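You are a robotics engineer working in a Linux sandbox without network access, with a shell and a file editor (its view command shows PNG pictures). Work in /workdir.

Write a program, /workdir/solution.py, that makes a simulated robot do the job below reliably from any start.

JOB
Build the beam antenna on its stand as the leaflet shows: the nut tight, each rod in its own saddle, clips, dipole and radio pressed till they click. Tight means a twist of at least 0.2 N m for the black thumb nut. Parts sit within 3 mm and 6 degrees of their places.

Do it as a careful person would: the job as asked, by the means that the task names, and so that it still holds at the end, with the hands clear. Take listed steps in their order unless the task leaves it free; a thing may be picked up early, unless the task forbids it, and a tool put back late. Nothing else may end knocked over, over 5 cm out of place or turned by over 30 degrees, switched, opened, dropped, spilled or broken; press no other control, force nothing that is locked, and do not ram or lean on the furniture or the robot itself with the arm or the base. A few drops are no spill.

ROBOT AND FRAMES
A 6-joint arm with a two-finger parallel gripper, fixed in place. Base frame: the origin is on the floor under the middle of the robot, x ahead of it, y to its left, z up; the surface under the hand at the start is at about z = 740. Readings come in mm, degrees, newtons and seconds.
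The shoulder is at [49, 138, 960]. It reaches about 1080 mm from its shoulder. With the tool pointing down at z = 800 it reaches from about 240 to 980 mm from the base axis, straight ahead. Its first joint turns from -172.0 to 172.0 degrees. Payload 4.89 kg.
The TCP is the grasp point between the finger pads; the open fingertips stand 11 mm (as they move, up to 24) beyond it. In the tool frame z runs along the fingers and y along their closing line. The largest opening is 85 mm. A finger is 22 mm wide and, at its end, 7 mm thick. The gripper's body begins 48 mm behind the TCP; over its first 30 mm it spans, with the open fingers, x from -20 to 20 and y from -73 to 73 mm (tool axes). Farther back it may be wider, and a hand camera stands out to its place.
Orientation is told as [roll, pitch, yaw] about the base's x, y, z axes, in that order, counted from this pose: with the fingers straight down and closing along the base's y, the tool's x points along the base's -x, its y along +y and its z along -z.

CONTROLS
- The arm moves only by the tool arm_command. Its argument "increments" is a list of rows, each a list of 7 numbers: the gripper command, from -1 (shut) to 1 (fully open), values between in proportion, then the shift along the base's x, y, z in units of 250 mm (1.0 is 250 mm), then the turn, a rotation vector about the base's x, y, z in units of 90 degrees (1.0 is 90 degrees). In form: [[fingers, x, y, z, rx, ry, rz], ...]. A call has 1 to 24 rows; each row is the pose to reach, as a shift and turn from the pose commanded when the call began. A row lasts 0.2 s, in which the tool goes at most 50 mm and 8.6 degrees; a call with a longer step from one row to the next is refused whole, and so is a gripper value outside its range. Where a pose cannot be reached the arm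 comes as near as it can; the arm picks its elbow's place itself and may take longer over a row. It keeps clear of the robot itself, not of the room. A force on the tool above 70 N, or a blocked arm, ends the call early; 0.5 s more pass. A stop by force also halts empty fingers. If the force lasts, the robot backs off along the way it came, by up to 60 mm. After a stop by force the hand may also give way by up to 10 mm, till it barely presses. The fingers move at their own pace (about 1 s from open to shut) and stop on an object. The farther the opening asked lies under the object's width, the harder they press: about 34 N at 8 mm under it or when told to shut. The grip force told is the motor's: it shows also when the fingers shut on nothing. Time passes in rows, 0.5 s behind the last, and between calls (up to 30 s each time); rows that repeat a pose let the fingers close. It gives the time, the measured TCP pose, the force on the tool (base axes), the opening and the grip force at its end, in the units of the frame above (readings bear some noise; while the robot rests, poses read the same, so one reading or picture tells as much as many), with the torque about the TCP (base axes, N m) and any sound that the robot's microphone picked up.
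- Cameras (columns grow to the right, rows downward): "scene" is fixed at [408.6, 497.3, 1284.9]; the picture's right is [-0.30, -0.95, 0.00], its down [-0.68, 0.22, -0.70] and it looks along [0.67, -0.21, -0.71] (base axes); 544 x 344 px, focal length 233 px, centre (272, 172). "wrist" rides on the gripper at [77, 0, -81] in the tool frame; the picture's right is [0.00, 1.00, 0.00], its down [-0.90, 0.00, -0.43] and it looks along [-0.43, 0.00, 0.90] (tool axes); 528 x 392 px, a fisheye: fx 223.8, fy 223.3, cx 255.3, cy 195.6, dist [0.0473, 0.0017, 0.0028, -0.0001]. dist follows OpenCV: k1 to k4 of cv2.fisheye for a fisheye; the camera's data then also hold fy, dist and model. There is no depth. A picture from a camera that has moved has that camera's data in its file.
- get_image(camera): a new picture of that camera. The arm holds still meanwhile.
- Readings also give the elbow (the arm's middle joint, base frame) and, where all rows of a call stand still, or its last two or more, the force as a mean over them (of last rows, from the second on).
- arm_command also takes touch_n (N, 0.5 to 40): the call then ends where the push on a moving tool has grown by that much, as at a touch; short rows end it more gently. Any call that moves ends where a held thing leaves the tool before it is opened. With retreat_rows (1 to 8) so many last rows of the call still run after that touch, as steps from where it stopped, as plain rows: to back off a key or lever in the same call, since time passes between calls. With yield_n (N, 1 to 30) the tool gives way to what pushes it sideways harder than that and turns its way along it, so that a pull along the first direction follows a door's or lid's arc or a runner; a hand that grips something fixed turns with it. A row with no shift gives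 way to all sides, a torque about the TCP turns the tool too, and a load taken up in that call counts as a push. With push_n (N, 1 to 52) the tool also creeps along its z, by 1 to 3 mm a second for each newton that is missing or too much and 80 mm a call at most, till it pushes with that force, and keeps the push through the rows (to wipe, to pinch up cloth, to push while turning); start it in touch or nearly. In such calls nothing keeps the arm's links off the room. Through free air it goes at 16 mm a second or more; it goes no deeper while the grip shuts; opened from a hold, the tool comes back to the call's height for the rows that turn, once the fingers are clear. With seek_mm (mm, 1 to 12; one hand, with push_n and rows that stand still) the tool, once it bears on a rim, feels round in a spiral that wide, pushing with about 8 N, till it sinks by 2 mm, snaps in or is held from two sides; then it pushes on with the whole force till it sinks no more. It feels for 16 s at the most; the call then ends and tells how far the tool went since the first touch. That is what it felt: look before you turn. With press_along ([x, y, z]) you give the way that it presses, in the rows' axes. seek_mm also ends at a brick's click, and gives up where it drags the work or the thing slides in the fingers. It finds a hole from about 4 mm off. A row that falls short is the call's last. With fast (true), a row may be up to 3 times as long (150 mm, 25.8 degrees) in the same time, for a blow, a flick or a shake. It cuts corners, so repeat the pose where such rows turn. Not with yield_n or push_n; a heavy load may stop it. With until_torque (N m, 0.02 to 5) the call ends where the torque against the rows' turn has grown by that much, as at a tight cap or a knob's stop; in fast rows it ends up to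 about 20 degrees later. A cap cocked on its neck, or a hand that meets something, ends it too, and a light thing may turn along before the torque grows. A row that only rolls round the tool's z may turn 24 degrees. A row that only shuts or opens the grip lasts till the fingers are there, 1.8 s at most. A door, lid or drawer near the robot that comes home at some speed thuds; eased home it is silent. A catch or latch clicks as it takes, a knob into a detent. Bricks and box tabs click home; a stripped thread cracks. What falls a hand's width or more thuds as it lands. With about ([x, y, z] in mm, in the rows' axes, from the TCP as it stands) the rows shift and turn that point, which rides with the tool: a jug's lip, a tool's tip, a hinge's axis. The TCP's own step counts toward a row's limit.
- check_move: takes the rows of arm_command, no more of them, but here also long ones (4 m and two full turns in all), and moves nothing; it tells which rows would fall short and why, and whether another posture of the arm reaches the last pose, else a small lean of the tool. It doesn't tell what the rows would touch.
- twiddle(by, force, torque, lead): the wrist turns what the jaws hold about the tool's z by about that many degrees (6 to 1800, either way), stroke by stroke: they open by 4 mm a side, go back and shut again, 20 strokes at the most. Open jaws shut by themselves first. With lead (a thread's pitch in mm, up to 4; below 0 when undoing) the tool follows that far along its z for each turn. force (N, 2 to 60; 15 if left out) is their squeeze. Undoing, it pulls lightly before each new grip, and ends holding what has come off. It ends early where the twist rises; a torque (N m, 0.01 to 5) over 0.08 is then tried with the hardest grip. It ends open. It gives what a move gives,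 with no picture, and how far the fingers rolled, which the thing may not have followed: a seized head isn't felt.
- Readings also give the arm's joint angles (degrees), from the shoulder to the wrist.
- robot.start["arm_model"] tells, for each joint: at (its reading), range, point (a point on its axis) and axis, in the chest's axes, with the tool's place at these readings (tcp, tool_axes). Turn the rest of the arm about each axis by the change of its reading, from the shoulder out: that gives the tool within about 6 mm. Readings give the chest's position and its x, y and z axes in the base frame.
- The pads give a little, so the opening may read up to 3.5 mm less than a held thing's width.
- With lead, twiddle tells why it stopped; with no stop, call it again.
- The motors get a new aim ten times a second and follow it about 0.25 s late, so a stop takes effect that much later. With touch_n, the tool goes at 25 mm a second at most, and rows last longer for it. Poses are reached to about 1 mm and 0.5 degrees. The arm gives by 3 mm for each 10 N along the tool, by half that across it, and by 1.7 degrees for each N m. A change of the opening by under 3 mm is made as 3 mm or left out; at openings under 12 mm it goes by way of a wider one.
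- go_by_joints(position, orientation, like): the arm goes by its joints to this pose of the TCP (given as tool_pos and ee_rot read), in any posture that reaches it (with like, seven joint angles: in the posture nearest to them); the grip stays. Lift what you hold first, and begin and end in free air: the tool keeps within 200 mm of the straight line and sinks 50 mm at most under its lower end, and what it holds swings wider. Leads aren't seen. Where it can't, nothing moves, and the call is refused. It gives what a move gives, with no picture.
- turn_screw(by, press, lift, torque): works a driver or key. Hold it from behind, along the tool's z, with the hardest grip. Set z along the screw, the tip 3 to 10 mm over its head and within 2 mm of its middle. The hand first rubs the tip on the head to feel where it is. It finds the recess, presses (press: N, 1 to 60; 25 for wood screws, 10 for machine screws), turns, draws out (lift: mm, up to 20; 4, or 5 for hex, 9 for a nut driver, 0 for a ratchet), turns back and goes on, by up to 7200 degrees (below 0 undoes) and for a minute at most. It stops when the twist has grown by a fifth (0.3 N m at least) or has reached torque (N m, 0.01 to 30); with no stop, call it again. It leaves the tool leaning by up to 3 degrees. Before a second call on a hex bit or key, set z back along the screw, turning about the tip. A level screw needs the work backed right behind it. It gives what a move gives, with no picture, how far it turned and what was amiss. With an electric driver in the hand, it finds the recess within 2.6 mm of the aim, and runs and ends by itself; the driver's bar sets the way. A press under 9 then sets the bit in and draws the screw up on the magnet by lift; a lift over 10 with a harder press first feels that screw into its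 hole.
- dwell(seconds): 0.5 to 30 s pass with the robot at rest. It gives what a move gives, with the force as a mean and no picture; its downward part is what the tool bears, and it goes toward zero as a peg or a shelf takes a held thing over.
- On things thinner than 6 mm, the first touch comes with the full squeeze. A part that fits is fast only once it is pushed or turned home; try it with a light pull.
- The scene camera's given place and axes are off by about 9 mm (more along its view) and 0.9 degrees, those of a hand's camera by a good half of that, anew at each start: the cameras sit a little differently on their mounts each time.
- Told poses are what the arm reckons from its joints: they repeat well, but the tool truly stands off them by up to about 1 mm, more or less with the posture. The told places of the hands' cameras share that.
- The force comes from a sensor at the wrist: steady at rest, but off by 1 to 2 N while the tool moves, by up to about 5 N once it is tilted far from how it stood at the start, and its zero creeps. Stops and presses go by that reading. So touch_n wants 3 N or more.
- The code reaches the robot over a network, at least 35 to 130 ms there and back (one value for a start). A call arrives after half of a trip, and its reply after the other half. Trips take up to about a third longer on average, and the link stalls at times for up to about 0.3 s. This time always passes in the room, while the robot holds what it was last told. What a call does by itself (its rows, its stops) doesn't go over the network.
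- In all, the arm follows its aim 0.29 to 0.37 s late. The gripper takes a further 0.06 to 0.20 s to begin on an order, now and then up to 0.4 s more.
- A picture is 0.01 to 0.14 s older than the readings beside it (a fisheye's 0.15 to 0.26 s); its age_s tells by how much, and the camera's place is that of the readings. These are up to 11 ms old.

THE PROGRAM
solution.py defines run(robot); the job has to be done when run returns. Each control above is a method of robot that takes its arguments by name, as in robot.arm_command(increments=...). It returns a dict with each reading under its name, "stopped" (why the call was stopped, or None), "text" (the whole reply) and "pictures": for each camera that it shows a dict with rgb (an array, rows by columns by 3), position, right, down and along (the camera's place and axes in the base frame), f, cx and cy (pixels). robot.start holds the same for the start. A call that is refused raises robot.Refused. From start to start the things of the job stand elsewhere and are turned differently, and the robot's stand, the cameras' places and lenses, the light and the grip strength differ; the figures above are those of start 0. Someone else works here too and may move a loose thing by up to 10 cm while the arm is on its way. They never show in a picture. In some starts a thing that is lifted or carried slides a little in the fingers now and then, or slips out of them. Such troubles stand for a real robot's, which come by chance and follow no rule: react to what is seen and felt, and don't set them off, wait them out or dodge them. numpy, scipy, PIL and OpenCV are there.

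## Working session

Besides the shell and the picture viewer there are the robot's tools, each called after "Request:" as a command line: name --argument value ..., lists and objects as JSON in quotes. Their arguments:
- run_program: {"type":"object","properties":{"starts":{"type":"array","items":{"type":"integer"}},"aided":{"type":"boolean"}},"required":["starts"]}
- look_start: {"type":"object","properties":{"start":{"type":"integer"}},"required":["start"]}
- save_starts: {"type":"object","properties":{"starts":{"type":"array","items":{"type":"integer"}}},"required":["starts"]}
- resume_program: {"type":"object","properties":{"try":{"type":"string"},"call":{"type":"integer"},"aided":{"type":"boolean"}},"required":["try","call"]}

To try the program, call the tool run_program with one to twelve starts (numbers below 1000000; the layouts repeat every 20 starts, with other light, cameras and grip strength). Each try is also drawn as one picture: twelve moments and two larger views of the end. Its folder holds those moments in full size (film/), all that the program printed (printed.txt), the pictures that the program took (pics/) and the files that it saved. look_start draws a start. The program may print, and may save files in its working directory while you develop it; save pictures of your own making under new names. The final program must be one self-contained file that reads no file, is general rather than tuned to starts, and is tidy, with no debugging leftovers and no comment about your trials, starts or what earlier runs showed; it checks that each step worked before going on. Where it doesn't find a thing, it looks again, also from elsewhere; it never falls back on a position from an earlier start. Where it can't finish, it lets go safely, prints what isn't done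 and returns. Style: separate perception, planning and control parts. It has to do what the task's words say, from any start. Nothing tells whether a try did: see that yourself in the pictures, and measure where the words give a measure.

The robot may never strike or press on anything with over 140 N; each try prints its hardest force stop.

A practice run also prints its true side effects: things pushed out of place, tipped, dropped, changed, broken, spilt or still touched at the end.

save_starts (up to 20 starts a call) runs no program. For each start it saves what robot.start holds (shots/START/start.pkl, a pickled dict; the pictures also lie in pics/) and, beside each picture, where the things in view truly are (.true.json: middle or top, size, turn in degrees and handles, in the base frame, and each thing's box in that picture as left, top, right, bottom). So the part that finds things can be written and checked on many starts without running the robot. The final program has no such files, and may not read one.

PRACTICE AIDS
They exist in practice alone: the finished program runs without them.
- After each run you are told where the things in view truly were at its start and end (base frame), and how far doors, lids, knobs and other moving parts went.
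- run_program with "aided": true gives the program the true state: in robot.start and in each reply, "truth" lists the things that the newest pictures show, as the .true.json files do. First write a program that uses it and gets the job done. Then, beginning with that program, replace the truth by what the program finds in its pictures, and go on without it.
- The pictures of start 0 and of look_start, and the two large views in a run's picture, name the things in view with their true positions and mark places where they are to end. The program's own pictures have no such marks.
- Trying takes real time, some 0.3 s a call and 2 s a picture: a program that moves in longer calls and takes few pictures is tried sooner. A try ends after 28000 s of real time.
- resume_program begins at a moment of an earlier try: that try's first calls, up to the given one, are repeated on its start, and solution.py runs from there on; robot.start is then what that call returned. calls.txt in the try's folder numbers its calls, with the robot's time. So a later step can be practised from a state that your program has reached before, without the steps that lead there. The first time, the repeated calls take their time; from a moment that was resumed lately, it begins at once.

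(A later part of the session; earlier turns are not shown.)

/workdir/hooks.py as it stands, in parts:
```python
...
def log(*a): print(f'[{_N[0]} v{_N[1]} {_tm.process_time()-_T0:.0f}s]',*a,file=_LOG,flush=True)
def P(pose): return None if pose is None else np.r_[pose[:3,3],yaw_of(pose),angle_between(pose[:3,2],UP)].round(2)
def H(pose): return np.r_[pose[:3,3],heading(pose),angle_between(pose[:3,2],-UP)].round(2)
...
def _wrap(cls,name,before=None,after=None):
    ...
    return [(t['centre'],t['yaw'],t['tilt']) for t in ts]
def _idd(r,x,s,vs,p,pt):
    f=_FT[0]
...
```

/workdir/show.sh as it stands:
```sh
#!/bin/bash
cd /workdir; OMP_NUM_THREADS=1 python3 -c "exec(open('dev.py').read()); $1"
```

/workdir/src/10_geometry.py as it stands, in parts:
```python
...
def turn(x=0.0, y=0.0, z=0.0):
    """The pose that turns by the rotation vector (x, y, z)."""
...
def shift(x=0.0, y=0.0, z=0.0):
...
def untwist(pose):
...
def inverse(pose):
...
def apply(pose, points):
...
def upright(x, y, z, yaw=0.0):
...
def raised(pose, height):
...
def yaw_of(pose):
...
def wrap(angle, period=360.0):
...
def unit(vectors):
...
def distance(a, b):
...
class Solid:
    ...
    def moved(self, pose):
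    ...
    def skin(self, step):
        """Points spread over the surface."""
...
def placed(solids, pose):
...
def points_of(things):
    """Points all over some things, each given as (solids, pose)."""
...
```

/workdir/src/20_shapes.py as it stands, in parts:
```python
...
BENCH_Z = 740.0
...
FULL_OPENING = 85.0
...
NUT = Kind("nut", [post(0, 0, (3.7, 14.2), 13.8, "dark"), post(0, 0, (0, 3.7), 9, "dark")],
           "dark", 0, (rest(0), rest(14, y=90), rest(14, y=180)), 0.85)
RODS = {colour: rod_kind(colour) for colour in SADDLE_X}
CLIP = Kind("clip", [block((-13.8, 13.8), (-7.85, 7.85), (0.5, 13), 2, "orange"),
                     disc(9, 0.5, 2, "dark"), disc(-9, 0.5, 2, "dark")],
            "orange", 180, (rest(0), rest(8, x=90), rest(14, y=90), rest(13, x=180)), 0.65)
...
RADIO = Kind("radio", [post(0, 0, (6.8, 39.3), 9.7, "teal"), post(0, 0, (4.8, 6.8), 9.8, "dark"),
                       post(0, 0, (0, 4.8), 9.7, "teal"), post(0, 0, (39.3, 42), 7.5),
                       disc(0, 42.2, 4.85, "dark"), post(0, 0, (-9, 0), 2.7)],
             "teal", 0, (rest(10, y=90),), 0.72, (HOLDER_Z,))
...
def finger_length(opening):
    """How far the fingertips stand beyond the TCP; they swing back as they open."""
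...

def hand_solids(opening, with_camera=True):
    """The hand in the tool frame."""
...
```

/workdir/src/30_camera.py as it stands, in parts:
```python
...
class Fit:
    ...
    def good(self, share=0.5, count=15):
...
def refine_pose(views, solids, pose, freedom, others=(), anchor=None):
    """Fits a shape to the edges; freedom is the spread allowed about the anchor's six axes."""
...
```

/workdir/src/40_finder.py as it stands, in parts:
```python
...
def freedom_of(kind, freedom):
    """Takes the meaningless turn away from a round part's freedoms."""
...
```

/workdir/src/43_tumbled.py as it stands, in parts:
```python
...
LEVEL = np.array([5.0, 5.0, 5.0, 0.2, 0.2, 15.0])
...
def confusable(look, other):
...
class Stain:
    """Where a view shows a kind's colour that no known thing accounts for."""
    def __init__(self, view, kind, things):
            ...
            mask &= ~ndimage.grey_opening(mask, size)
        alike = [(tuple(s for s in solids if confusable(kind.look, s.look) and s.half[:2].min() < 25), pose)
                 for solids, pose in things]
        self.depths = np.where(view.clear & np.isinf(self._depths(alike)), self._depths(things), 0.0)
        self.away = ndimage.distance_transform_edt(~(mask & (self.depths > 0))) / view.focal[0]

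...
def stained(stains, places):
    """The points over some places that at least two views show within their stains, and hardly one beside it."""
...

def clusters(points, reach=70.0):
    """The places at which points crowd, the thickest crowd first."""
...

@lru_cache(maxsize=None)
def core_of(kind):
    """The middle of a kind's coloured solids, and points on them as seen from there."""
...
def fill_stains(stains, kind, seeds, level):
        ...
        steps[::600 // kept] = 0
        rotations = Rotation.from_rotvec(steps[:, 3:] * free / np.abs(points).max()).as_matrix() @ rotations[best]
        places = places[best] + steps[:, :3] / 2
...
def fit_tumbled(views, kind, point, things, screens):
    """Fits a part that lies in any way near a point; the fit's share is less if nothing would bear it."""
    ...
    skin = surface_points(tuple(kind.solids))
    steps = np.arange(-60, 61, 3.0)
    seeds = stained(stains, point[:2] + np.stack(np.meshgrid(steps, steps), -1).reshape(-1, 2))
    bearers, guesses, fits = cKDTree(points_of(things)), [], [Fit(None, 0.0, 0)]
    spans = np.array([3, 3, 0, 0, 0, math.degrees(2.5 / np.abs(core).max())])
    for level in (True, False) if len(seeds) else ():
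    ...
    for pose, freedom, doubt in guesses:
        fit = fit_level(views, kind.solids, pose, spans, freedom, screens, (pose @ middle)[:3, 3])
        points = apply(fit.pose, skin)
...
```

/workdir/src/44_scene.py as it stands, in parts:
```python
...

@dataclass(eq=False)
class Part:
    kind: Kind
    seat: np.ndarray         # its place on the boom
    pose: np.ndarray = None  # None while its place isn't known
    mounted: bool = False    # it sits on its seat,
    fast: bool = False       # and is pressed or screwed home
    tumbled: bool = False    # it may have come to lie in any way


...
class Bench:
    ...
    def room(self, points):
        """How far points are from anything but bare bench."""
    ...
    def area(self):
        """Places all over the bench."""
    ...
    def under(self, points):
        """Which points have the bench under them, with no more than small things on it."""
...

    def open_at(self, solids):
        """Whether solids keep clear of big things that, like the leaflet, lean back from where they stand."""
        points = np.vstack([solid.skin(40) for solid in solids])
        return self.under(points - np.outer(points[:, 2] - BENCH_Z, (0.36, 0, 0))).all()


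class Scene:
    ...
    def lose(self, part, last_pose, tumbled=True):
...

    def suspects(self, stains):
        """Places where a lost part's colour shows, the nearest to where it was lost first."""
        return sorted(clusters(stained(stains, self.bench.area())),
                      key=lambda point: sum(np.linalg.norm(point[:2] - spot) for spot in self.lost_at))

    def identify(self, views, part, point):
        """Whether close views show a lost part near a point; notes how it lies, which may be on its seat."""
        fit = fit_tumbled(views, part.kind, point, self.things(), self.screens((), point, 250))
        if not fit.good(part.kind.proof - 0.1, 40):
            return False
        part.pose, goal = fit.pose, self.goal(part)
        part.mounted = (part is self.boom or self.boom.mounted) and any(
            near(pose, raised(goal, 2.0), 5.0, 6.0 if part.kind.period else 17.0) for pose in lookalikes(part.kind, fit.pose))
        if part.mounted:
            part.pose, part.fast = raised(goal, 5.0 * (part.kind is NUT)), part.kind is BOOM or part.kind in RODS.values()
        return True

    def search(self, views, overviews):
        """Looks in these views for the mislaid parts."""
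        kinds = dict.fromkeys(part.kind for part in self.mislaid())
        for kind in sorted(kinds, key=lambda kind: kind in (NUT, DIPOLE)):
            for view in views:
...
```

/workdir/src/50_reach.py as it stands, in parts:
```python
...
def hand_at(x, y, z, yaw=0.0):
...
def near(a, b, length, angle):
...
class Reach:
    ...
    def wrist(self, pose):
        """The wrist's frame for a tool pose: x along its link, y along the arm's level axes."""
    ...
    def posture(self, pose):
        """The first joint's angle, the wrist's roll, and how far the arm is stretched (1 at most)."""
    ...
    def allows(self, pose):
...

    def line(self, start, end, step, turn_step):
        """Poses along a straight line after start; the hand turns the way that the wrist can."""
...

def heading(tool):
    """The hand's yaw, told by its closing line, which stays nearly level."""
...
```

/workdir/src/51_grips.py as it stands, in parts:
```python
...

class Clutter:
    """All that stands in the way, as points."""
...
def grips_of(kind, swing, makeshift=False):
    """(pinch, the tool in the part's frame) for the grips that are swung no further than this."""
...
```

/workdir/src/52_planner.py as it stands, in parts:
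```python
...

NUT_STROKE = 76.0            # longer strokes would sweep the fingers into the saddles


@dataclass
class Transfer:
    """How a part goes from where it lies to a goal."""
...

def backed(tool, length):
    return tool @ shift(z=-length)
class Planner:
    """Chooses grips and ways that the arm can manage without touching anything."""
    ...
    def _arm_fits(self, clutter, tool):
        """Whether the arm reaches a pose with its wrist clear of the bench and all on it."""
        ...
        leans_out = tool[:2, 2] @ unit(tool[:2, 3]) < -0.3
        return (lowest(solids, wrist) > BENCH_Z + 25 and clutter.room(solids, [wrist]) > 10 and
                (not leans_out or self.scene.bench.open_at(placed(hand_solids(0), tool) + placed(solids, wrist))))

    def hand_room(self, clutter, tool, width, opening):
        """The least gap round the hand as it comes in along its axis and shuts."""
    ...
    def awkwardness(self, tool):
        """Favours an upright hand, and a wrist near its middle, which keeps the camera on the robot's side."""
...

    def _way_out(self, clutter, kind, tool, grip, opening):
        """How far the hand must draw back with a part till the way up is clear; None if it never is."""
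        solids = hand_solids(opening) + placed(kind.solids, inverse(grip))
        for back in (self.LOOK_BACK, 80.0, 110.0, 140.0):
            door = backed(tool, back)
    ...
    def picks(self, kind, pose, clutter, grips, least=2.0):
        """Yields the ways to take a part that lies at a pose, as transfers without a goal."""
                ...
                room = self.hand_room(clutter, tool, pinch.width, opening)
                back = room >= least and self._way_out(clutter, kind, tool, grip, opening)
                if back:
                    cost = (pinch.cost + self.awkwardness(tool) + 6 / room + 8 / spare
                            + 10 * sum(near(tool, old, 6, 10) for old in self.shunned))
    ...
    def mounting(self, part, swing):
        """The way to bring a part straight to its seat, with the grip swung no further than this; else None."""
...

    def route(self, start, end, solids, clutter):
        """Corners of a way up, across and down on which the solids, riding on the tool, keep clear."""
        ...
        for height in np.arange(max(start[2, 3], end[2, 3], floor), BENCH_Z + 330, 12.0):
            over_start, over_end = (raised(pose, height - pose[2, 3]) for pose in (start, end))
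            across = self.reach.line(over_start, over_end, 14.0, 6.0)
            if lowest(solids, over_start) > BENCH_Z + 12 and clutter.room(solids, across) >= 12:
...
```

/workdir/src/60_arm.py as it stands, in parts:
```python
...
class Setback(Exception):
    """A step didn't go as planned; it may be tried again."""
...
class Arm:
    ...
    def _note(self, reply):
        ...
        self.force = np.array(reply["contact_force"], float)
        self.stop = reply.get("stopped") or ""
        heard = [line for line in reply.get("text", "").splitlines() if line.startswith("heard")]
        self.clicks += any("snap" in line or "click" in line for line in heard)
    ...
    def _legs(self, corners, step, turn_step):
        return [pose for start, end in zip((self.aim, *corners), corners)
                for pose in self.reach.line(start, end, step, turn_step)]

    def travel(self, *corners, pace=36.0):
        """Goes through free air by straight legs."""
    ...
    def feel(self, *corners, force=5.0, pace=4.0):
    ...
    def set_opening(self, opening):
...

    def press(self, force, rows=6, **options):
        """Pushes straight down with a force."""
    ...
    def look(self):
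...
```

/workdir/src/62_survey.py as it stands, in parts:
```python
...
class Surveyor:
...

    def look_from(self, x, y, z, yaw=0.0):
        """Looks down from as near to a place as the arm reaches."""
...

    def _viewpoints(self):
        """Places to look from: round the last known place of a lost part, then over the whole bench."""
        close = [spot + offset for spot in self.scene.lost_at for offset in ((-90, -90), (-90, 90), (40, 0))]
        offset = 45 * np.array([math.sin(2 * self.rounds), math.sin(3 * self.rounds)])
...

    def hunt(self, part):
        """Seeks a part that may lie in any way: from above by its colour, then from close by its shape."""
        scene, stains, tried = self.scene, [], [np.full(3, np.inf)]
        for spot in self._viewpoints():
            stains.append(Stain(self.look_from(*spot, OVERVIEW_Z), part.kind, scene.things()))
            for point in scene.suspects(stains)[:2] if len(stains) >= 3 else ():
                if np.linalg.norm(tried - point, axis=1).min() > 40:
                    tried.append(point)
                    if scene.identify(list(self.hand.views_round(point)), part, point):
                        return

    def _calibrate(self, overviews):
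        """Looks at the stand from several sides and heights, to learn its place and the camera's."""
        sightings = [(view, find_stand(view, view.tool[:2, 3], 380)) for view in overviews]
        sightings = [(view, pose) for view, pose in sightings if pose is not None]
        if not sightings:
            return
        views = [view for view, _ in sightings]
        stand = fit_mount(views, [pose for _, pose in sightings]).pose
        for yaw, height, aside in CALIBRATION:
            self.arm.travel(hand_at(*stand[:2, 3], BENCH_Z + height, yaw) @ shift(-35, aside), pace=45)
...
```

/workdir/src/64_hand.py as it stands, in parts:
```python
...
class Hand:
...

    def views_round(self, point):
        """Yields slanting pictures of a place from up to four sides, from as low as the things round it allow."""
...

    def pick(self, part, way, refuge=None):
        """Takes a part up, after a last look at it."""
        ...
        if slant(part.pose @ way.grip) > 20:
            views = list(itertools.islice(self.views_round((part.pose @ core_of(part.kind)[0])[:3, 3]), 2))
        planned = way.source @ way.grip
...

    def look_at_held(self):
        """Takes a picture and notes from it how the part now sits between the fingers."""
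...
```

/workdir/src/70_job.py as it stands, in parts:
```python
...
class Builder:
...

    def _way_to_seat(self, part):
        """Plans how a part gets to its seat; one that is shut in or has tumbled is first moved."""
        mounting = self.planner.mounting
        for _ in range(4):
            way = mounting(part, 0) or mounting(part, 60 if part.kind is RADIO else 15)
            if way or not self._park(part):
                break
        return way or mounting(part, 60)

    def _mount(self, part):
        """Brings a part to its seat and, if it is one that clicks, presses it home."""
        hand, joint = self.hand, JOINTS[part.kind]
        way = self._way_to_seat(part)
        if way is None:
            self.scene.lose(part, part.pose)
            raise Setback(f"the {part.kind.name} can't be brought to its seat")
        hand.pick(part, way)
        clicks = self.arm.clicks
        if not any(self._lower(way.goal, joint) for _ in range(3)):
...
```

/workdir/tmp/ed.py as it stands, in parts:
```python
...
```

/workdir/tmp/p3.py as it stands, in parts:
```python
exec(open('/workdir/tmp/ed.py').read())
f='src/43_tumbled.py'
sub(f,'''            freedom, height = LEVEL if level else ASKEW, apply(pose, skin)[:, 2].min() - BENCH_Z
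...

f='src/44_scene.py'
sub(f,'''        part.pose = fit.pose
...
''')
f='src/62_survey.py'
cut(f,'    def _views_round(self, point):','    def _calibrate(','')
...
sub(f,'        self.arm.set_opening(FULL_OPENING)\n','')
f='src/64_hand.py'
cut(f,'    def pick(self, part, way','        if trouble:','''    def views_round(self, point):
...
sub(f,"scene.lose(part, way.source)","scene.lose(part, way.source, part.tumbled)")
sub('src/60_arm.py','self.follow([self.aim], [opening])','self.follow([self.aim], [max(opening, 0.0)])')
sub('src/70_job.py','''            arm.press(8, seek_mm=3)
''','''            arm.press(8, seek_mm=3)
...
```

View /workdir/tmp/a.png

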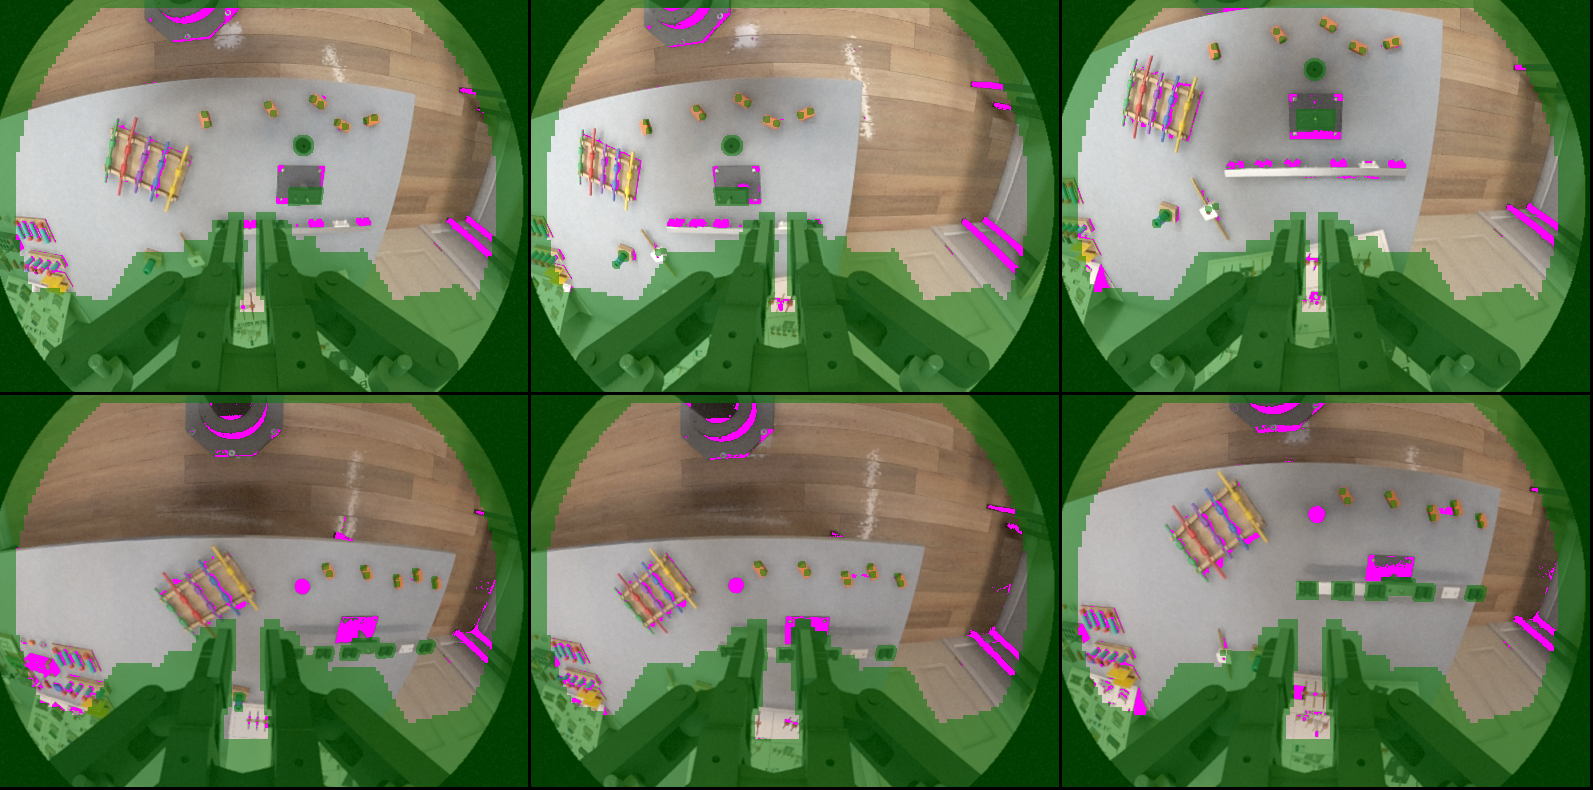

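```bash
cd /workdir && ./show.sh "
for run in ['015_start%d'%k for k in (20,22,23,24,25,26,27,28,30)]+['017_start100','017_start105']:
    try: sc=state(run,45)
    except Exception as e: continue
    fs=sorted(int(f.split('_')[-1][:-4]) for f in glob.glob(f'runs/{run}/state_*')); sc=state(run,fs[0])
    out=[]
    for name,pts in (('nut',apply(sc.parts[1].pose,[(x,y,14) for x in (-8,8) for y in (-6,6)])),('saddle',apply(sc.boom.pose,[(x+s,y,24) for x in SADDLE_X.values() for s in (-9,9) for y in (-5,5)])),('plate',apply(sc.stand,[(x,y,5.6) for x in (-35,-20,0,20,35) for y in (-28,28)]))):
        r=[]
        for n in (1,2,3,4):
            v=LV(run,n); v.mount.error=LV(run,10).mount.error; ok=v.shows(pts)
            if ok.mean()<.9: continue
            lev=(v.rgb/v.white).max(2); size=int(45*v.focal[0]/(v.eye[2]-BENCH_Z))|1; px=v.project(pts).round().astype(int)
            g=ndimage.grey_closing(lev,3*size)
            r.append(np.median(lev[px[:,1],px[:,0]]/g[px[:,1],px[:,0]]))
        out.append((name,np.round(r,2)))
    print(run,*out)
"
```

```text
015_start22 ('nut', array([0.16, 0.19, 0.24, 0.15], dtype=float32)) ('saddle', array([0.37, 0.3 ], dtype=float32)) ('plate', array([0.32, 0.49, 0.37, 0.3 ], dtype=float32))
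015_start23 ('nut', array([0.26, 0.44, 0.25], dtype=float32)) ('saddle', array([0.37, 0.34, 0.3 , 0.35], dtype=float32)) ('plate', array([0.39, 0.39, 0.47, 0.35], dtype=float32))
015_start24 ('nut', array([0.26, 0.22, 0.21, 0.21], dtype=float32)) ('saddle', array([0.4 , 0.38], dtype=float32)) ('plate', array([0.3 , 0.49, 0.35, 0.34], dtype=float32))
015_start25 ('nut', array([0.12, 0.24, 0.16, 0.13], dtype=float32)) ('saddle', array([0.25, 0.33, 0.35], dtype=float32)) ('plate', array([0.29, 0.44, 0.32, 0.26], dtype=float32))
015_start26 ('nut', array([0.3 , 0.28, 0.24], dtype=float32)) ('saddle', array([0.4 , 0.37, 0.38], dtype=float32)) ('plate', array([0.37, 0.43, 0.38, 0.36], dtype=float32))
015_start27 ('nut', array([0.22, 0.19, 0.28, 0.22], dtype=float32)) ('saddle', array([0.33, 0.39], dtype=float32)) ('plate', array([0.32, 0.44, 0.26, 0.35], dtype=float32))
015_start28 ('nut', array([0.34, 0.25, 0.24, 0.21], dtype=float32)) ('saddle', array([0.31, 0.31, 0.33], dtype=float32)) ('plate', array([0.3 , 0.5 , 0.44], dtype=float32))
015_start30 ('nut', array([0.3 , 0.21], dtype=float32)) ('saddle', array([0.25, 0.35, 0.36], dtype=float32)) ('plate', array([0.28, 0.3 , 0.37, 0.28], dtype=float32))
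017_start100 ('nut', array([0.13, 0.29, 0.19, 0.15], dtype=float32)) ('saddle', array([0.35, 0.35], dtype=float32)) ('plate', array([0.29, 0.53, 0.32, 0.29], dtype=float32))
017_start105 ('nut', array([0.15, 0.25, 0.16, 0.13], dtype=float32)) ('saddle', array([0.28, 0.36, 0.37], dtype=float32)) ('plate', array([0.32, 0.47, 0.34, 0.26], dtype=float32))
```

```bash
cd /workdir && cat > tmp/p4.py <<'F'
exec(open('/workdir/tmp/ed.py').read())
f='src/50_reach.py'
cut(f,'    def line(self, start, end','def heading(','''    def within(self, pose, stretch=0.996):
        """A pose, drawn towards the robot as far as the arm's length asks."""
        while self.posture(pose)[2] > stretch:
            pose = shift(*-2 * unit(self.wrist(pose)[:2, 3])) @ pose
        return pose

    def line(self, start, end, step, turn_step):
        """Poses after start, in a line as straight as the reach allows; the hand turns the way that the wrist can."""
        (swing, roll, _), (end_swing, end_roll, _) = self.posture(start), self.posture(end)
        guess = (end_swing - end_roll) - (swing - roll)
        spin = guess + wrap(heading(end) - heading(start) - guess)
        lean = untwist(inverse(start) @ turn(z=-spin) @ end)[3:]
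        count = math.ceil(max(distance(start, end) / step, math.hypot(spin, *lean) / turn_step, 1))
        poses = []
        for share in np.arange(1, count + 1) / count:
            pose = turn(z=share * spin) @ start @ turn(*share * lean)
            pose[:3, 3] = start[:3, 3] + share * (end - start)[:3, 3]
            poses.append(self.within(pose))
        if max(map(distance, [start, *poses], poses)) > 48:
            return self.line(start, end, 0.8 * step, 0.8 * turn_step)
        return poses


''')
f='src/60_arm.py'
sub(f,'''        return [pose for start, end in zip((self.aim, *corners), corners)
                for pose in self.reach.line(start, end, step, turn_step)]
''','''        poses = [self.aim]
        for corner in corners:
            poses += self.reach.line(poses[-1], corner, step, turn_step)
        return poses[1:]
''')
sub(f,'''        self.stop = reply.get("stopped") or ""
''','''        self.stop = (reply.get("stopped") or "").split("; the commanded")[0]
''')
f='src/52_planner.py'
sub(f,'''            over_start, over_end = (raised(pose, height - pose[2, 3]) for pose in (start, end))
''','''            over_start, over_end = (self.reach.within(raised(pose, height - pose[2, 3])) for pose in (start, end))
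''')
sub(f,'''        return (lowest(solids, wrist) > BENCH_Z + 25 and clutter.room(solids, [wrist]) > 10 and
                (not leans_out or self.scene.bench.open_at(placed(hand_solids(0), tool) + placed(solids, wrist))))
''','''        return (lowest(solids, wrist) > BENCH_Z + 25 and clutter.room(solids, [wrist]) > 10 and (
            not leans_out or self.scene.bench.open_at(placed(hand_solids(0), tool) + placed(solids, wrist), tool[0, 3])))
''')
sub(f,'''    def _way_out(self, clutter, kind, tool, grip, opening):
        """How far the hand must draw back with a part till the way up is clear; None if it never is."""
        solids = hand_solids(opening) + placed(kind.solids, inverse(grip))
''','''    def _way_out(self, clutter, tool, solids):
        """How far the hand must draw back with these solids till the way up is clear; None if it never is."""
''')
sub(f,'''                back = room >= least and self._way_out(clutter, kind, tool, grip, opening)
''','''                back = room >= least and self._way_out(
                    clutter, tool, hand_solids(opening) + placed(kind.solids, inverse(grip)))
''')
sub(f,'''    def route(self, start''','''    def _rake_starts(self, part, clutter):
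        """Yields (tool, direction, back) where the shut fingers can be set down just behind a part."""
        itself, hand = Clutter([(part.kind.solids, part.pose)]), hand_solids(0.0)
        floor, yaw = itself.points[:, 2].min() + 3, yaw_of(self.scene.stand)
        contacts = {tuple(np.rint(np.divide(pinch.point, 60))): pinch.point for pinch in reversed(PINCHES[part.kind])}
        for contact, quarter, lean in itertools.product(contacts.values(), range(4), RAKE_LEANS):
            tool = hand_at(0, 0, 0, yaw + 90 * quarter) @ turn(*lean) @ shift(z=-finger_length(0.0))
            tool = shift(*apply(part.pose, contact)[:2], floor - lowest(hand, tool)) @ tool
            for eighth in range(8) if self._arm_fits(clutter, tool) else ():
                direction = turn(z=yaw + 45 * eighth)[:3, 0]
                starts = (shift(*-length * direction) @ tool for length in range(12, 45, 2))
                start = next((start for start in starts if itself.room(hand, [start, backed(start, 12)]) > 3), None)
                if start is not None and direction @ tool[:3, 2] > -0.72 and self.hand_room(clutter, start, 0, 0) > 2:
                    back = self._way_out(clutter, start, hand)
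                    if back:
                        yield start, direction, back

    def raking(self, part):
        """The stroke of the shut fingers that pushes a part furthest into the open; else None."""
        clutter, hand = Clutter(self.scene.things([part])), hand_solids(0.0)
        crowd, points = cKDTree(clutter.points[:, :2]), points_of([(part.kind.solids, part.pose)])[::25]

        def openness(step):
            return np.minimum(crowd.query((points + step)[:, :2], k=200)[0].mean(1), 65).mean()

        best, most = None, openness(0.0) + 2
        for start, direction, back in self._rake_starts(part, clutter):
            for step in np.arange(10, 130, 10)[:, None] * direction:
                end = shift(*step) @ start
                if not (self._arm_fits(clutter, end) and clutter.room(hand, [end]) > 2
                        and clutter.room(part.kind.solids, [shift(*step) @ part.pose]) > -1
                        and self.scene.bench.under(points + step + 40 * direction).all()):
                    break
                worth = openness(step) - 0.03 * np.linalg.norm(step) - 0.2 * self.awkwardness(start)
                if worth > most:
                    best, most = Stroke(start, end, back), worth
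        return best

    def route(self, start''')
sub(f,'''def backed(tool, length):''','''@dataclass
class Stroke:
    """How the shut fingers push a part along the bench."""
    start: np.ndarray
    end: np.ndarray
    back: float


def backed(tool, length):''')
sub(f,'''the saddles

''','''the saddles
RAKE_LEANS = [(0, 0), *((0, side * tilt) for side in (1, -1) for tilt in (15, 30, 45, 60)),
              *((side * tilt, 0) for side in (1, -1) for tilt in (20, 35))]

''')
f='src/44_scene.py'
sub(f,'''    def open_at(self, solids):
        """Whether solids keep clear of big things that, like the leaflet, lean back from where they stand."""
        points = np.vstack([solid.skin(40) for solid in solids])
        return self.under(points - np.outer(points[:, 2] - BENCH_Z, (0.36, 0, 0))).all()
''','''    def open_at(self, solids, front):
        """Whether solids keep clear of big things that stand behind x = front and lean back, like the leaflet."""
        points = np.vstack([solid.skin(40) for solid in solids])
        feet = points - np.outer(points[:, 2] - BENCH_Z, (0.36, 0, 0))
        return self.under(feet[feet[:, 0] > front]).all()
''')
cut(f,'    def identify(self','    def search(','''    def identify(self, views, part, point):
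        """Whether close views show a lost part on its seat or near a point; notes how it lies."""
        screens, goal = self.screens((), point, 300), self.goal(part)
        if np.linalg.norm(goal[:2, 3] - point[:2]) < 25 + size_of(part.kind):
            seated = raised(goal, 5.0 if part.kind is NUT else 0.0)
            fit = refine_pose(views, part.kind.solids, seated, freedom_of(part.kind, LEVEL), screens)
            if fit.good(part.kind.proof, 40) and near(fit.pose, raised(seated, 1.0), 3.5, 5.0):
                part.pose, part.mounted = seated, True
                part.fast = part is self.boom or part.kind in RODS.values()
                return True
        fit = fit_tumbled(views, part.kind, point, self.things(), screens)
        if fit.good(part.kind.proof - 0.1, 40):
            part.pose = fit.pose
        return part.pose is not None

''')
sub(f,'''    def suspects(self, stains):
        """Places where a lost part's colour shows, the nearest to where it was lost first."""
        return sorted(clusters(stained(stains, self.bench.area())),
''','''    def suspects(self, stains, kind):
        """Places where a lost part's colour shows, the nearest to where it was lost first."""
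        return sorted(clusters(stained(stains, self.bench.area()), 30 + 2 * size_of(kind)),
''')
f='src/43_tumbled.py'
sub(f,'''        alike = [(tuple(s for s in solids if confusable(kind.look, s.look) and s.half[:2].min() < 25), pose)
                 for solids, pose in things]
''','''        alike = [([solid for solid in solids if confusable(kind.look, solid.look)], pose) for solids, pose in things]
''')
sub(f,'def clusters(points, reach=70.0):','def clusters(points, reach):')
sub(f,'''@lru_cache(maxsize=None)
def turnings(''','''def size_of(kind):
    return np.abs(core_of(kind)[1]).max()


@lru_cache(maxsize=None)
def turnings(''')
sub(f,'steps[:, 3:] * free / np.abs(points).max()','steps[:, 3:] * free / size_of(kind)')
sub(f,'2.5 / np.abs(core).max()','2.5 / size_of(kind)')
sub(f,'''    steps = np.arange(-60, 61, 3.0)
''','''    steps = np.arange(-35 - size_of(kind), 36 + size_of(kind), 3.0)
''')
f='src/62_survey.py'
cut(f,'    def look_from(','    def _viewpoints','''    def look_from(self, x, y, z):
        """Looks down, with the fingers open, from as near to a place as the arm reaches."""
        arm = self.arm
        target = arm.reach.within(hand_at(x, y, z), 0.99)
        height = max(z, arm.aim[2, 3])
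        arm.travel(*(raised(pose, height - pose[2, 3]) for pose in (arm.aim, target)), target, pace=45)
        arm.open_wide()
        return arm.look()

''')
cut(f,'    def hunt(','    def _calibrate','''    def hunt(self, part):
        """Seeks a part that may lie in any way: from above by its colour, then from close by its shape."""
        scene, stains, tried = self.scene, [], [np.full(3, np.inf)]
        seat = scene.goal(part)[:3, 3]
        if any(np.linalg.norm(seat[:2] - spot) < 40 for spot in scene.lost_at) and self._look_close(part, seat):
            return
        for spot in self._viewpoints():
            stains.append(Stain(self.look_from(*spot, OVERVIEW_Z), part.kind, scene.things()))
            suspects = scene.suspects(stains, part.kind) if len(stains) >= 3 else ()
            fresh = (point for point in suspects if np.linalg.norm(tried - point, axis=1).min() > 40)
            for point in itertools.islice(fresh, 1):
                tried.append(point)
                if self._look_close(part, point):
                    return

    def _look_close(self, part, point):
        views = list(self.hand.views_round(point, part.kind))
        return len(views) >= 2 and self.scene.identify(views, part, point)

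''')
sub(f,'for offset in ((-90, -90), (-90, 90), (40, 0))]','for offset in ((0, -90), (0, 90), (110, 0))]')
f='src/60_arm.py'
sub(f,'''    def press(self''','''    def open_wide(self):
        if self.asked_opening < FULL_OPENING:
            self.set_opening(FULL_OPENING)

    def press(self''')
f='src/64_hand.py'
cut(f,'    def views_round(','    def pick(','''    def views_round(self, point, kind):
        """Yields slanting pictures of a place from up to four sides, from as low as a kind and the things there allow."""
        arm = self.arm
        things = points_of(self.scene.things())
        top = things[np.linalg.norm((things - point)[:, :2], axis=1) < 150, 2].max(initial=BENCH_Z)
        height = max(top + 40, point[2] + 65 + 0.6 * size_of(kind))
        for yaw in (45, -45, -135, 135):
            above = hand_at(*point[:2], height, arm.reach.posture(hand_at(*point))[0] + yaw)
            for aside in (0.45, 0.2, -0.2, -0.6):
                tool = above @ shift(aside * (height - point[2]))
                if arm.reach.allows(tool) and self.scene.bench.open_at(placed(hand_solids(0), tool), point[0]):
                    self.go(tool)
                    arm.open_wide()
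                    yield arm.look()
                    break

''')
sub(f,"self.views_round((part.pose @ core_of(part.kind)[0])[:3, 3]), 2))","self.views_round(middle_of(part.kind, part.pose), part.kind), 2))")
sub(f,'''    def look_at_held(self):''','''    def rake(self, part, stroke):
        """Pushes a part along the bench with the shut fingers; after that its place isn't known."""
        arm = self.arm
        arm.set_opening(0.0)
        self.go(backed(stroke.start, stroke.back))
        if not arm.feel(backed(stroke.start, 25), stroke.start):
            arm.feel(stroke.end, force=8, pace=5)
            arm.travel(stroke.start, pace=12)
        arm.travel(backed(stroke.start, stroke.back), pace=15)
        self.scene.lose(part, stroke.end)

    def look_at_held(self):''')
sub('src/43_tumbled.py','''def size_of(kind):''','''def middle_of(kind, pose):
    return (pose @ core_of(kind)[0])[:3, 3]


def size_of(kind):''')
sub('src/43_tumbled.py','screens, (pose @ middle)[:3, 3])','screens, middle_of(kind, pose))')
f='src/70_job.py'
cut(f,'    def _way_to_seat(','    def _mount(','''    def _way_to_seat(self, part):
        """Plans how a part gets to its seat; one that is shut in or has tumbled is first moved."""
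        planner = self.planner
        for _ in range(8):
            way = planner.mounting(part, 0) or planner.mounting(part, 60 if part.kind is RADIO else 15)
            if not way and self._park(part):
                continue
            way = way or planner.mounting(part, 60)
            stroke = None if way else planner.raking(part)
            if not stroke:
                return way
            self.hand.rake(part, stroke)
            self.surveyor.hunt(part)
            if part.pose is None:
                raise Setback(f"the {part.kind.name} isn't to be seen")
        return None

''')
F
python3 tmp/p4.py; cat >> hooks.py <<'F'
_wrap(Hand,'rake',lambda s,p,w:log('RAKE',p.kind.name,P(p.pose),H(w.start),w.start[:3,2],(w.end-w.start)[:2,3],w.back))
F
sed -i "s/^def _idd(r,x,s,vs,p,pt):/def _idd(r,x,s,vs,p,pt):\n    if p.mounted: return log('IDENT',p.kind.name,'ON SEAT',[v.n for v in vs],untwist(inverse(p.pose)@_LAST[0].pose),_sh(),'TRUTH',truth_of(p.kind,pt))/" hooks.py
cat tmp/t3.py | head -30
```

```text
# reachability of tumbled parts round the antenna
import sys; __name__='x'
exec(open('/workdir/tmp/plan_test.py').read())
name,n,s=sys.argv[1],int(sys.argv[2]),int(sys.argv[3]); rng=np.random.default_rng(1)
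sc=scene_of(s); pl=Planner(RE,sc)
k={'clip':9,'radio':13,'dipole':12,'nut':1,'rod':4}[name]; part=sc.parts[k]
for i,p in enumerate(sc.parts):
    if i<k: p.pose=sc.goal(p); p.mounted=True
    elif i>k and p.kind is CLIP: p.pose=None
cl=Clutter(sc.things([part])); im=np.zeros((330,480,3),np.uint8)
def px(q): q=apply(inverse(sc.stand),q); return (int(240-q[0]),int(165-q[1]))
for q in cl.points: cv2.circle(im,px(q),0,(90,90,90),-1)
ok=0;t0=time.time()
for _ in range(n):
    while True:
        pose=sc.stand@upright(rng.uniform(-190,190),rng.uniform(-120,120),0,rng.uniform(0,360))@part.kind.rests[rng.integers(len(part.kind.rests))]
        if cl.room(part.kind.solids,[pose])>0: break
    r=any(pl.picks(part.kind,pose,cl,grips_of(part.kind,180,True),float(sys.argv[4]))); ok+=r
    cv2.circle(im,px(apply(pose,part.kind.solids[0].pose[:3,3])),3,(0,255,0) if r else (0,0,255),-1)
print(name,ok,n,time.time()-t0); cv2.imwrite(f'tmp/r_{name}.png',im)
```

```bash
cd /workdir && cat > tmp/t5.py <<'F'
import sys; __name__='x'
exec(open('/workdir/tmp/plan_test.py').read())
name,n,s=sys.argv[1],int(sys.argv[2]),int(sys.argv[3]); rng=np.random.default_rng(1)
sc=scene_of(s); pl=Planner(RE,sc)
k={'clip':9,'radio':13,'dipole':12,'nut':1,'rod':4}[name]; part=sc.parts[k]
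for i,p in enumerate(sc.parts):
    if i<k: p.pose=sc.goal(p); p.mounted=True
    elif i>k and p.kind is CLIP: p.pose=None
cl=Clutter(sc.things([part])); im=np.zeros((600,840,3),np.uint8)
def px(q): q=apply(inverse(sc.stand),q); return (int(420-2*q[0]),int(300-2*q[1]))
for q in cl.points: cv2.circle(im,px(q),0,(90,90,90),-1)
ok=0;t0=time.time();tr=[]
for _ in range(n):
    while True:
        pose=sc.stand@upright(rng.uniform(-170,170),rng.uniform(-85,85),0,rng.uniform(0,360))@part.kind.rests[rng.integers(len(part.kind.rests))]
        if cl.room(part.kind.solids,[pose])>0: break
    part.pose=pose; p0=px(middle_of(part.kind,pose))
    for it in range(4):
        r=any(pl.picks(part.kind,part.pose,cl,grips_of(part.kind,180,True)))
        if r: break
        t1=time.time(); st=pl.raking(part); tr.append(time.time()-t1)
        if not st: break
        a=px(middle_of(part.kind,part.pose)); part.pose=shift(*(st.end-st.start)[:3,3])@part.pose; cv2.arrowedLine(im,a,px(middle_of(part.kind,part.pose)),(255,200,0),1)
    ok+=r
    cv2.circle(im,p0,4,(0,0,255) if not r else (0,255,0) if it==0 else (0,255,255),-1)
print(name,ok,n,time.time()-t0,np.max(tr)); cv2.imwrite(f'tmp/r_{name}.png',im)
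F
export OMP_NUM_THREADS=1; (timeout 550 python3 tmp/t5.py clip 70 6 & timeout 550 python3 tmp/t5.py radio 60 0; wait); ./show.sh "tile([cv2.imread('tmp/r_%s.png'%k) for k in ('clip','radio')],1700)"
```

```text
clip 28 70 502.078999042511 15.407288789749146
```

View /workdir/tmp/a.png

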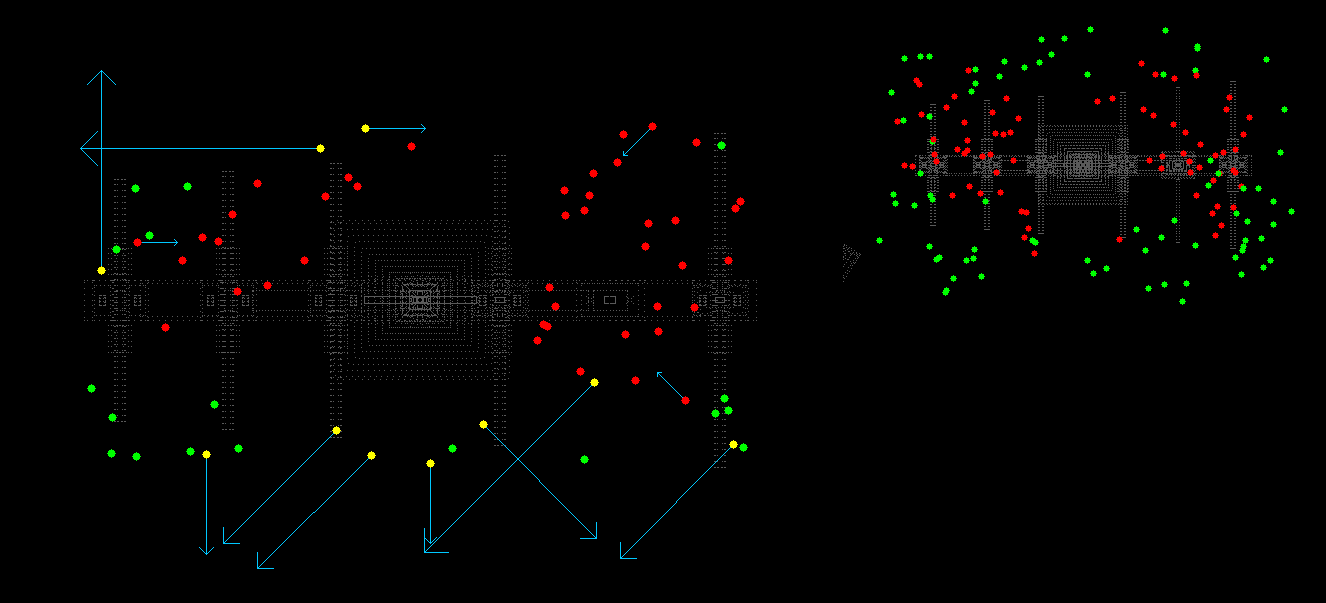

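```bash
cd /workdir && cat > tmp/p5.py <<'F'
exec(open('/workdir/tmp/ed.py').read())
f='src/52_planner.py'
cut(f,'    def _rake_starts(','    def raking(','''    def _rake_tools(self, part, points):
        """Yields the poses of the shut hand that have its tips low down in the middle of a part."""
        contacts = {tuple(np.rint(np.divide(pinch.point, 60))): pinch.point for pinch in reversed(PINCHES[part.kind])}
        for contact, quarter, lean in itertools.product(contacts.values(), range(4), RAKE_LEANS):
            tool = hand_at(0, 0, 0, yaw_of(self.scene.stand) + 90 * quarter) @ turn(*lean) @ shift(z=-finger_length(0))
            for height in (3.0, 8.0):
                floor = points[:, 2].min() + height - lowest(hand_solids(0), tool)
                yield shift(*apply(part.pose, contact)[:2], floor) @ tool

    def _rake_starts(self, part, clutter):
        """Yields (tool, direction, back) where the shut fingers can be set down just behind a part."""
        itself, hand = Clutter([(part.kind.solids, part.pose)]), hand_solids(0)
        for tool in self._rake_tools(part, itself.points):
            for eighth in range(8) if self._arm_fits(clutter, tool) else ():
                direction = turn(z=yaw_of(self.scene.stand) + 45 * eighth)[:3, 0]
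                starts = (shift(*-length * direction) @ tool for length in range(12, 45, 2))
                start = next((start for start in starts if itself.room(hand, [start], 3) > 2), None)
                if start is not None and direction @ tool[:3, 2] > -0.72 and self.hand_room(clutter, start, 0, 0) > 1:
                    back = self._way_out(clutter, start, hand)
                    if back:
                        yield start, direction, back

''')
sub(f,'for tilt in (20, 35))]','for tilt in (12, 24, 36))]')
sub(f,'clutter.room(hand, [end]) > 2\n','clutter.room(hand, [end]) > 1\n')
sub('src/20_shapes.py','def hand_solids(opening, with_camera=True):','def hand_solids(opening, with_camera=True):')
F
python3 tmp/p5.py; export OMP_NUM_THREADS=1; cat > tmp/prof.py <<'F'
import sys; __name__='x'
exec(open('/workdir/tmp/plan_test.py').read())
import cProfile,pstats
sc=scene_of(6); pl=Planner(RE,sc); k=9; part=sc.parts[k]
for i,p in enumerate(sc.parts):
    if i<k: p.pose=sc.goal(p); p.mounted=True
    elif i>k and p.kind is CLIP: p.pose=None
part.pose=sc.stand@upright(-80,-45,0,30)
cProfile.run('st=pl.raking(part)','/tmp/p'); print(st and (H(st.start),H(st.end))); pstats.Stats('/tmp/p').sort_stats('cumtime').print_stats(16)
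F
python3 tmp/prof.py | grep -v "^$" | cut -c1-150
```

```text
(array([662.18, 478.49, 801.09,  -0.  ,  60.  ]), array([584.4 , 400.7 , 801.09,  -0.  ,  60.  ]))
Thu Dec 24 21:05:09 2026    /tmp/p
         4293180 function calls (4288890 primitive calls) in 30.463 seconds
   Ordered by: cumulative time
   List reduced from 165 to 16 due to restriction <16>
   ncalls  tottime  percall  cumtime  percall filename:lineno(function)
        1    0.000    0.000   30.463   30.463 {built-in method builtins.exec}
        1    0.000    0.000   30.463   30.463 <string>:1(<module>)
        1    0.038    0.038   30.463   30.463 /workdir/src/52_planner.py:198(raking)
     9738    3.260    0.000   26.367    0.003 /workdir/src/51_grips.py:52(room)
       95    0.042    0.000   25.553    0.269 /workdir/src/52_planner.py:185(_rake_starts)
   106392    8.388    0.000   17.944    0.000 /workdir/src/10_geometry.py:89(gap)
      778    0.033    0.000   15.891    0.020 /workdir/src/52_planner.py:57(hand_room)
   368579   10.707    0.000   10.707    0.000 {method 'reduce' of 'numpy.ufunc' objects}
     1567    0.023    0.000    6.079    0.004 /workdir/src/52_planner.py:192(<genexpr>)
      784    0.002    0.000    6.078    0.008 {built-in method builtins.next}
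   117123    0.087    0.000    5.888    0.000 {method 'max' of 'numpy.ndarray' objects}
     2054    0.035    0.000    4.488    0.002 /workdir/src/52_planner.py:46(_arm_fits)
       96    0.006    0.000    3.103    0.032 /workdir/src/52_planner.py:70(_way_out)
    15640    2.387    0.000    2.397    0.000 /workdir/src/10_geometry.py:37(apply)
```

```bash
cd /workdir && cat > tmp/p6.py <<'F'
exec(open('/workdir/tmp/ed.py').read())
f='src/51_grips.py'
cut(f,'class Clutter:','@lru_cache(maxsize=None)\ndef grips_of','''def boxed(columns, low, high):
    """Those of the points, given as three rows, that lie in a box."""
    inside = (columns > low[:, None]) & (columns < high[:, None])
    return columns[:, inside[0] & inside[1] & inside[2]]


class Clutter:
    """All that stands in the way, as points."""

    def __init__(self, things):
        self.points = points_of(things)
        self._columns = np.ascontiguousarray(self.points.T)

    def room(self, solids, poses, enough=12.0):
        """The least gap that solids leave to the clutter at these poses, up to `enough`."""
        middles = np.array([solid.pose[:3, 3] for solid in solids])
        spans = np.array([np.abs(solid.pose[:3, :3]) @ solid.half for solid in solids])
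        lows, highs, least = middles - spans, middles + spans, enough
        for pose in poses:
            local = boxed(pose[:3, :3].T @ (self._columns - pose[:3, 3:]), lows.min(0) - least, highs.max(0) + least)
            for solid, low, high in zip(solids, lows, highs) if local.size else ():
                close = boxed(local, low - least, high + least)
                if close.size:
                    least = min(least, solid.gap(close.T).min())
                if least < 0:
                    return least
        return least


''')
F
python3 tmp/p6.py; export OMP_NUM_THREADS=1; python3 tmp/prof.py | grep -v "^$" | cut -c1-150 | head -14; sed -i "s#cv2.imwrite(f'tmp/r_{name}.png',im)#cv2.imwrite(f'tmp/r_{name}{s}.png',im)#" tmp/t5.py;  (timeout 500 python3 tmp/t5.py clip 60 6 & timeout 500 python3 tmp/t5.py clip 60 3; wait); ./show.sh "tile([cv2.imread('tmp/r_%s.png'%k) for k in ('clip6','clip3')],1700)"
```

```text
(array([662.18, 478.49, 801.09,  -0.  ,  60.  ]), array([584.4 , 400.7 , 801.09,  -0.  ,  60.  ]))
Thu Dec 24 21:05:37 2026    /tmp/p
         2706210 function calls (2701920 primitive calls) in 8.263 seconds
   Ordered by: cumulative time
   List reduced from 166 to 16 due to restriction <16>
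   ncalls  tottime  percall  cumtime  percall filename:lineno(function)
        1    0.000    0.000    8.263    8.263 {built-in method builtins.exec}
        1    0.000    0.000    8.263    8.263 <string>:1(<module>)
        1    0.030    0.030    8.263    8.263 /workdir/src/52_planner.py:198(raking)
       95    0.028    0.000    6.947    0.073 /workdir/src/52_planner.py:185(_rake_starts)
     9738    1.400    0.000    4.402    0.000 /workdir/src/51_grips.py:59(room)
      778    0.022    0.000    4.170    0.005 /workdir/src/52_planner.py:57(hand_room)
     2054    0.030    0.000    2.668    0.001 /workdir/src/52_planner.py:46(_arm_fits)
    72253    2.208    0.000    2.208    0.000 /workdir/src/51_grips.py:46(boxed)
clip 22 60 227.32210779190063 9.86021876335144
clip 26 60 304.5540940761566 9.829785823822021
```

View /workdir/tmp/a.png

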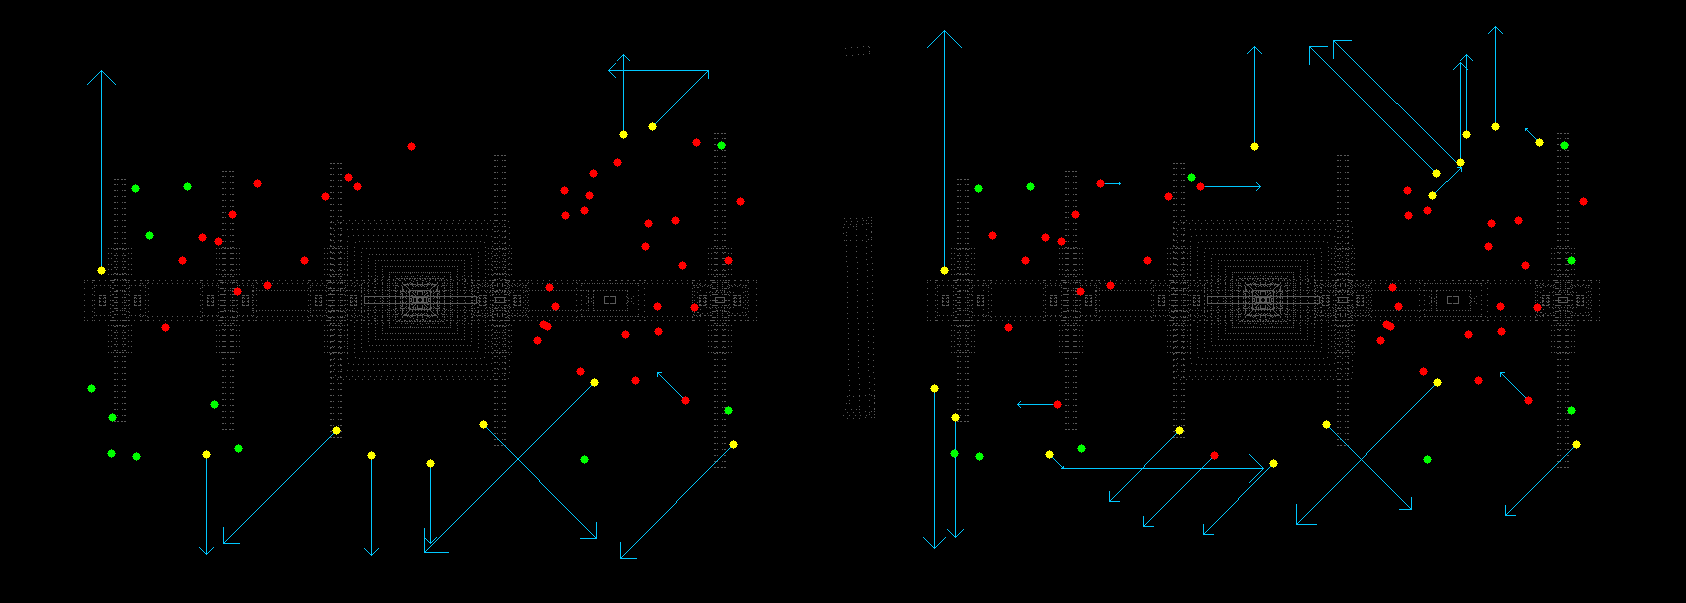

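```bash
cd /workdir && cp src/52_planner.py tmp/planner_rake.py && cp src/64_hand.py tmp/hand_rake.py && cat > tmp/p7.py <<'F'
exec(open('/workdir/tmp/ed.py').read())
f='src/52_planner.py'
cut(f,'    def _rake_tools(','    def route(','''    def _snatches(self, part, clutter):
        """Yields (tool, width, back) for the ways to get the fingers round a part, however it is turned to them."""
        itself = Clutter([(part.kind.solids, part.pose)])
        spots = {tuple(np.rint(np.divide(pinch.point, 60))): pinch.point for pinch in reversed(PINCHES[part.kind])}
        for spot, yaw, tilt, height, past in itertools.product(
                spots.values(), range(0, 360, 30), (0, 15, -15, 30, -30, 45, -45, 55, -55), (2, 6), (6, 0)):
            tips = hand_at(*apply(part.pose, spot)[:2], itself.points[:, 2].min() + height, yaw)
            tips = tips @ shift(past * np.sign(tilt), 0, -11 * abs(math.sin(math.radians(tilt)))) @ turn(y=tilt)
            x, y, z = apply(inverse(tips), itself.points).T
            between = y[(np.abs(x) < 11) & (z < 0)]
            if len(between) >= 12 and np.ptp(between) < 55:
                width = np.ptp(between)
                tool = tips @ shift(0, between.min() + width / 2, -finger_length(width))
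                hand = hand_solids(width + self.LET_GO)
                if (self.hand_room(clutter, tool, width, width + self.LET_GO) > 1
                        and itself.room(hand, [tool, backed(tool, 8), backed(tool, 16)]) > 1.5):
                    back = self._way_out(clutter, tool, hand)
                    if back:
                        yield tool, width, back

    def dragging(self, part):
        """The way to drag a part that can't be taken properly furthest into the open; else None."""
        clutter = Clutter(self.scene.things([part]))
        crowd, points = cKDTree(clutter.points[:, :2]), points_of([(part.kind.solids, part.pose)])[::25]

        @lru_cache(maxsize=None)
        def openness(step):
            return np.minimum(crowd.query((points + step)[:, :2], k=200)[0].mean(1), 65).mean()

        best, most = None, openness((0, 0, 0)) + 2
        snatches = sorted(self._snatches(part, clutter), key=lambda snatch: snatch[1] / 4 + self.awkwardness(snatch[0]))
        for (tool, width, back), yaw in itertools.product(snatches[:12], range(0, 360, 30)):
            solids = hand_solids(width + self.LET_GO) + placed(part.kind.solids, inverse(tool) @ raised(part.pose, 3))
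            for step in np.arange(10, 170, 10)[:, None] * turn(z=yaw)[:3, 0]:
                end = shift(*step) @ tool
                if not (self._arm_fits(clutter, end) and clutter.room(solids, [end], 2) > 0.5
                        and self.scene.bench.under(points + step + 30 * unit(step)).all()):
                    break
                worth = openness(tuple(step)) - 0.03 * np.linalg.norm(step) - 0.1 * width
                if worth > most and self.hand_room(clutter, end, width, width + self.LET_GO) > 1:
                    best, most = Drag(tool, end, width, back), worth
        return best

''')
cut(f,'RAKE_LEANS','\n\n@dataclass\nclass Transfer','')
sub(f,'''class Stroke:
    """How the shut fingers push a part along the bench."""
    start: np.ndarray
    end: np.ndarray
    back: float
''','''class Drag:
    """How the hand drags a part along the bench."""
    start: np.ndarray
    end: np.ndarray
    width: float
    back: float
''')
F
python3 tmp/p7.py; export OMP_NUM_THREADS=1; sed -i 's/pl.raking/pl.dragging/' tmp/t5.py;  (timeout 560 python3 tmp/t5.py clip 60 6 & timeout 560 python3 tmp/t5.py clip 60 3; wait); ./show.sh "tile([cv2.imread('tmp/r_%s.png'%k) for k in ('clip6','clip3')],1700)"
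```

```text
clip 24 60 87.77500653266907 4.037429332733154
clip 30 60 106.8473699092865 3.792990207672119
```

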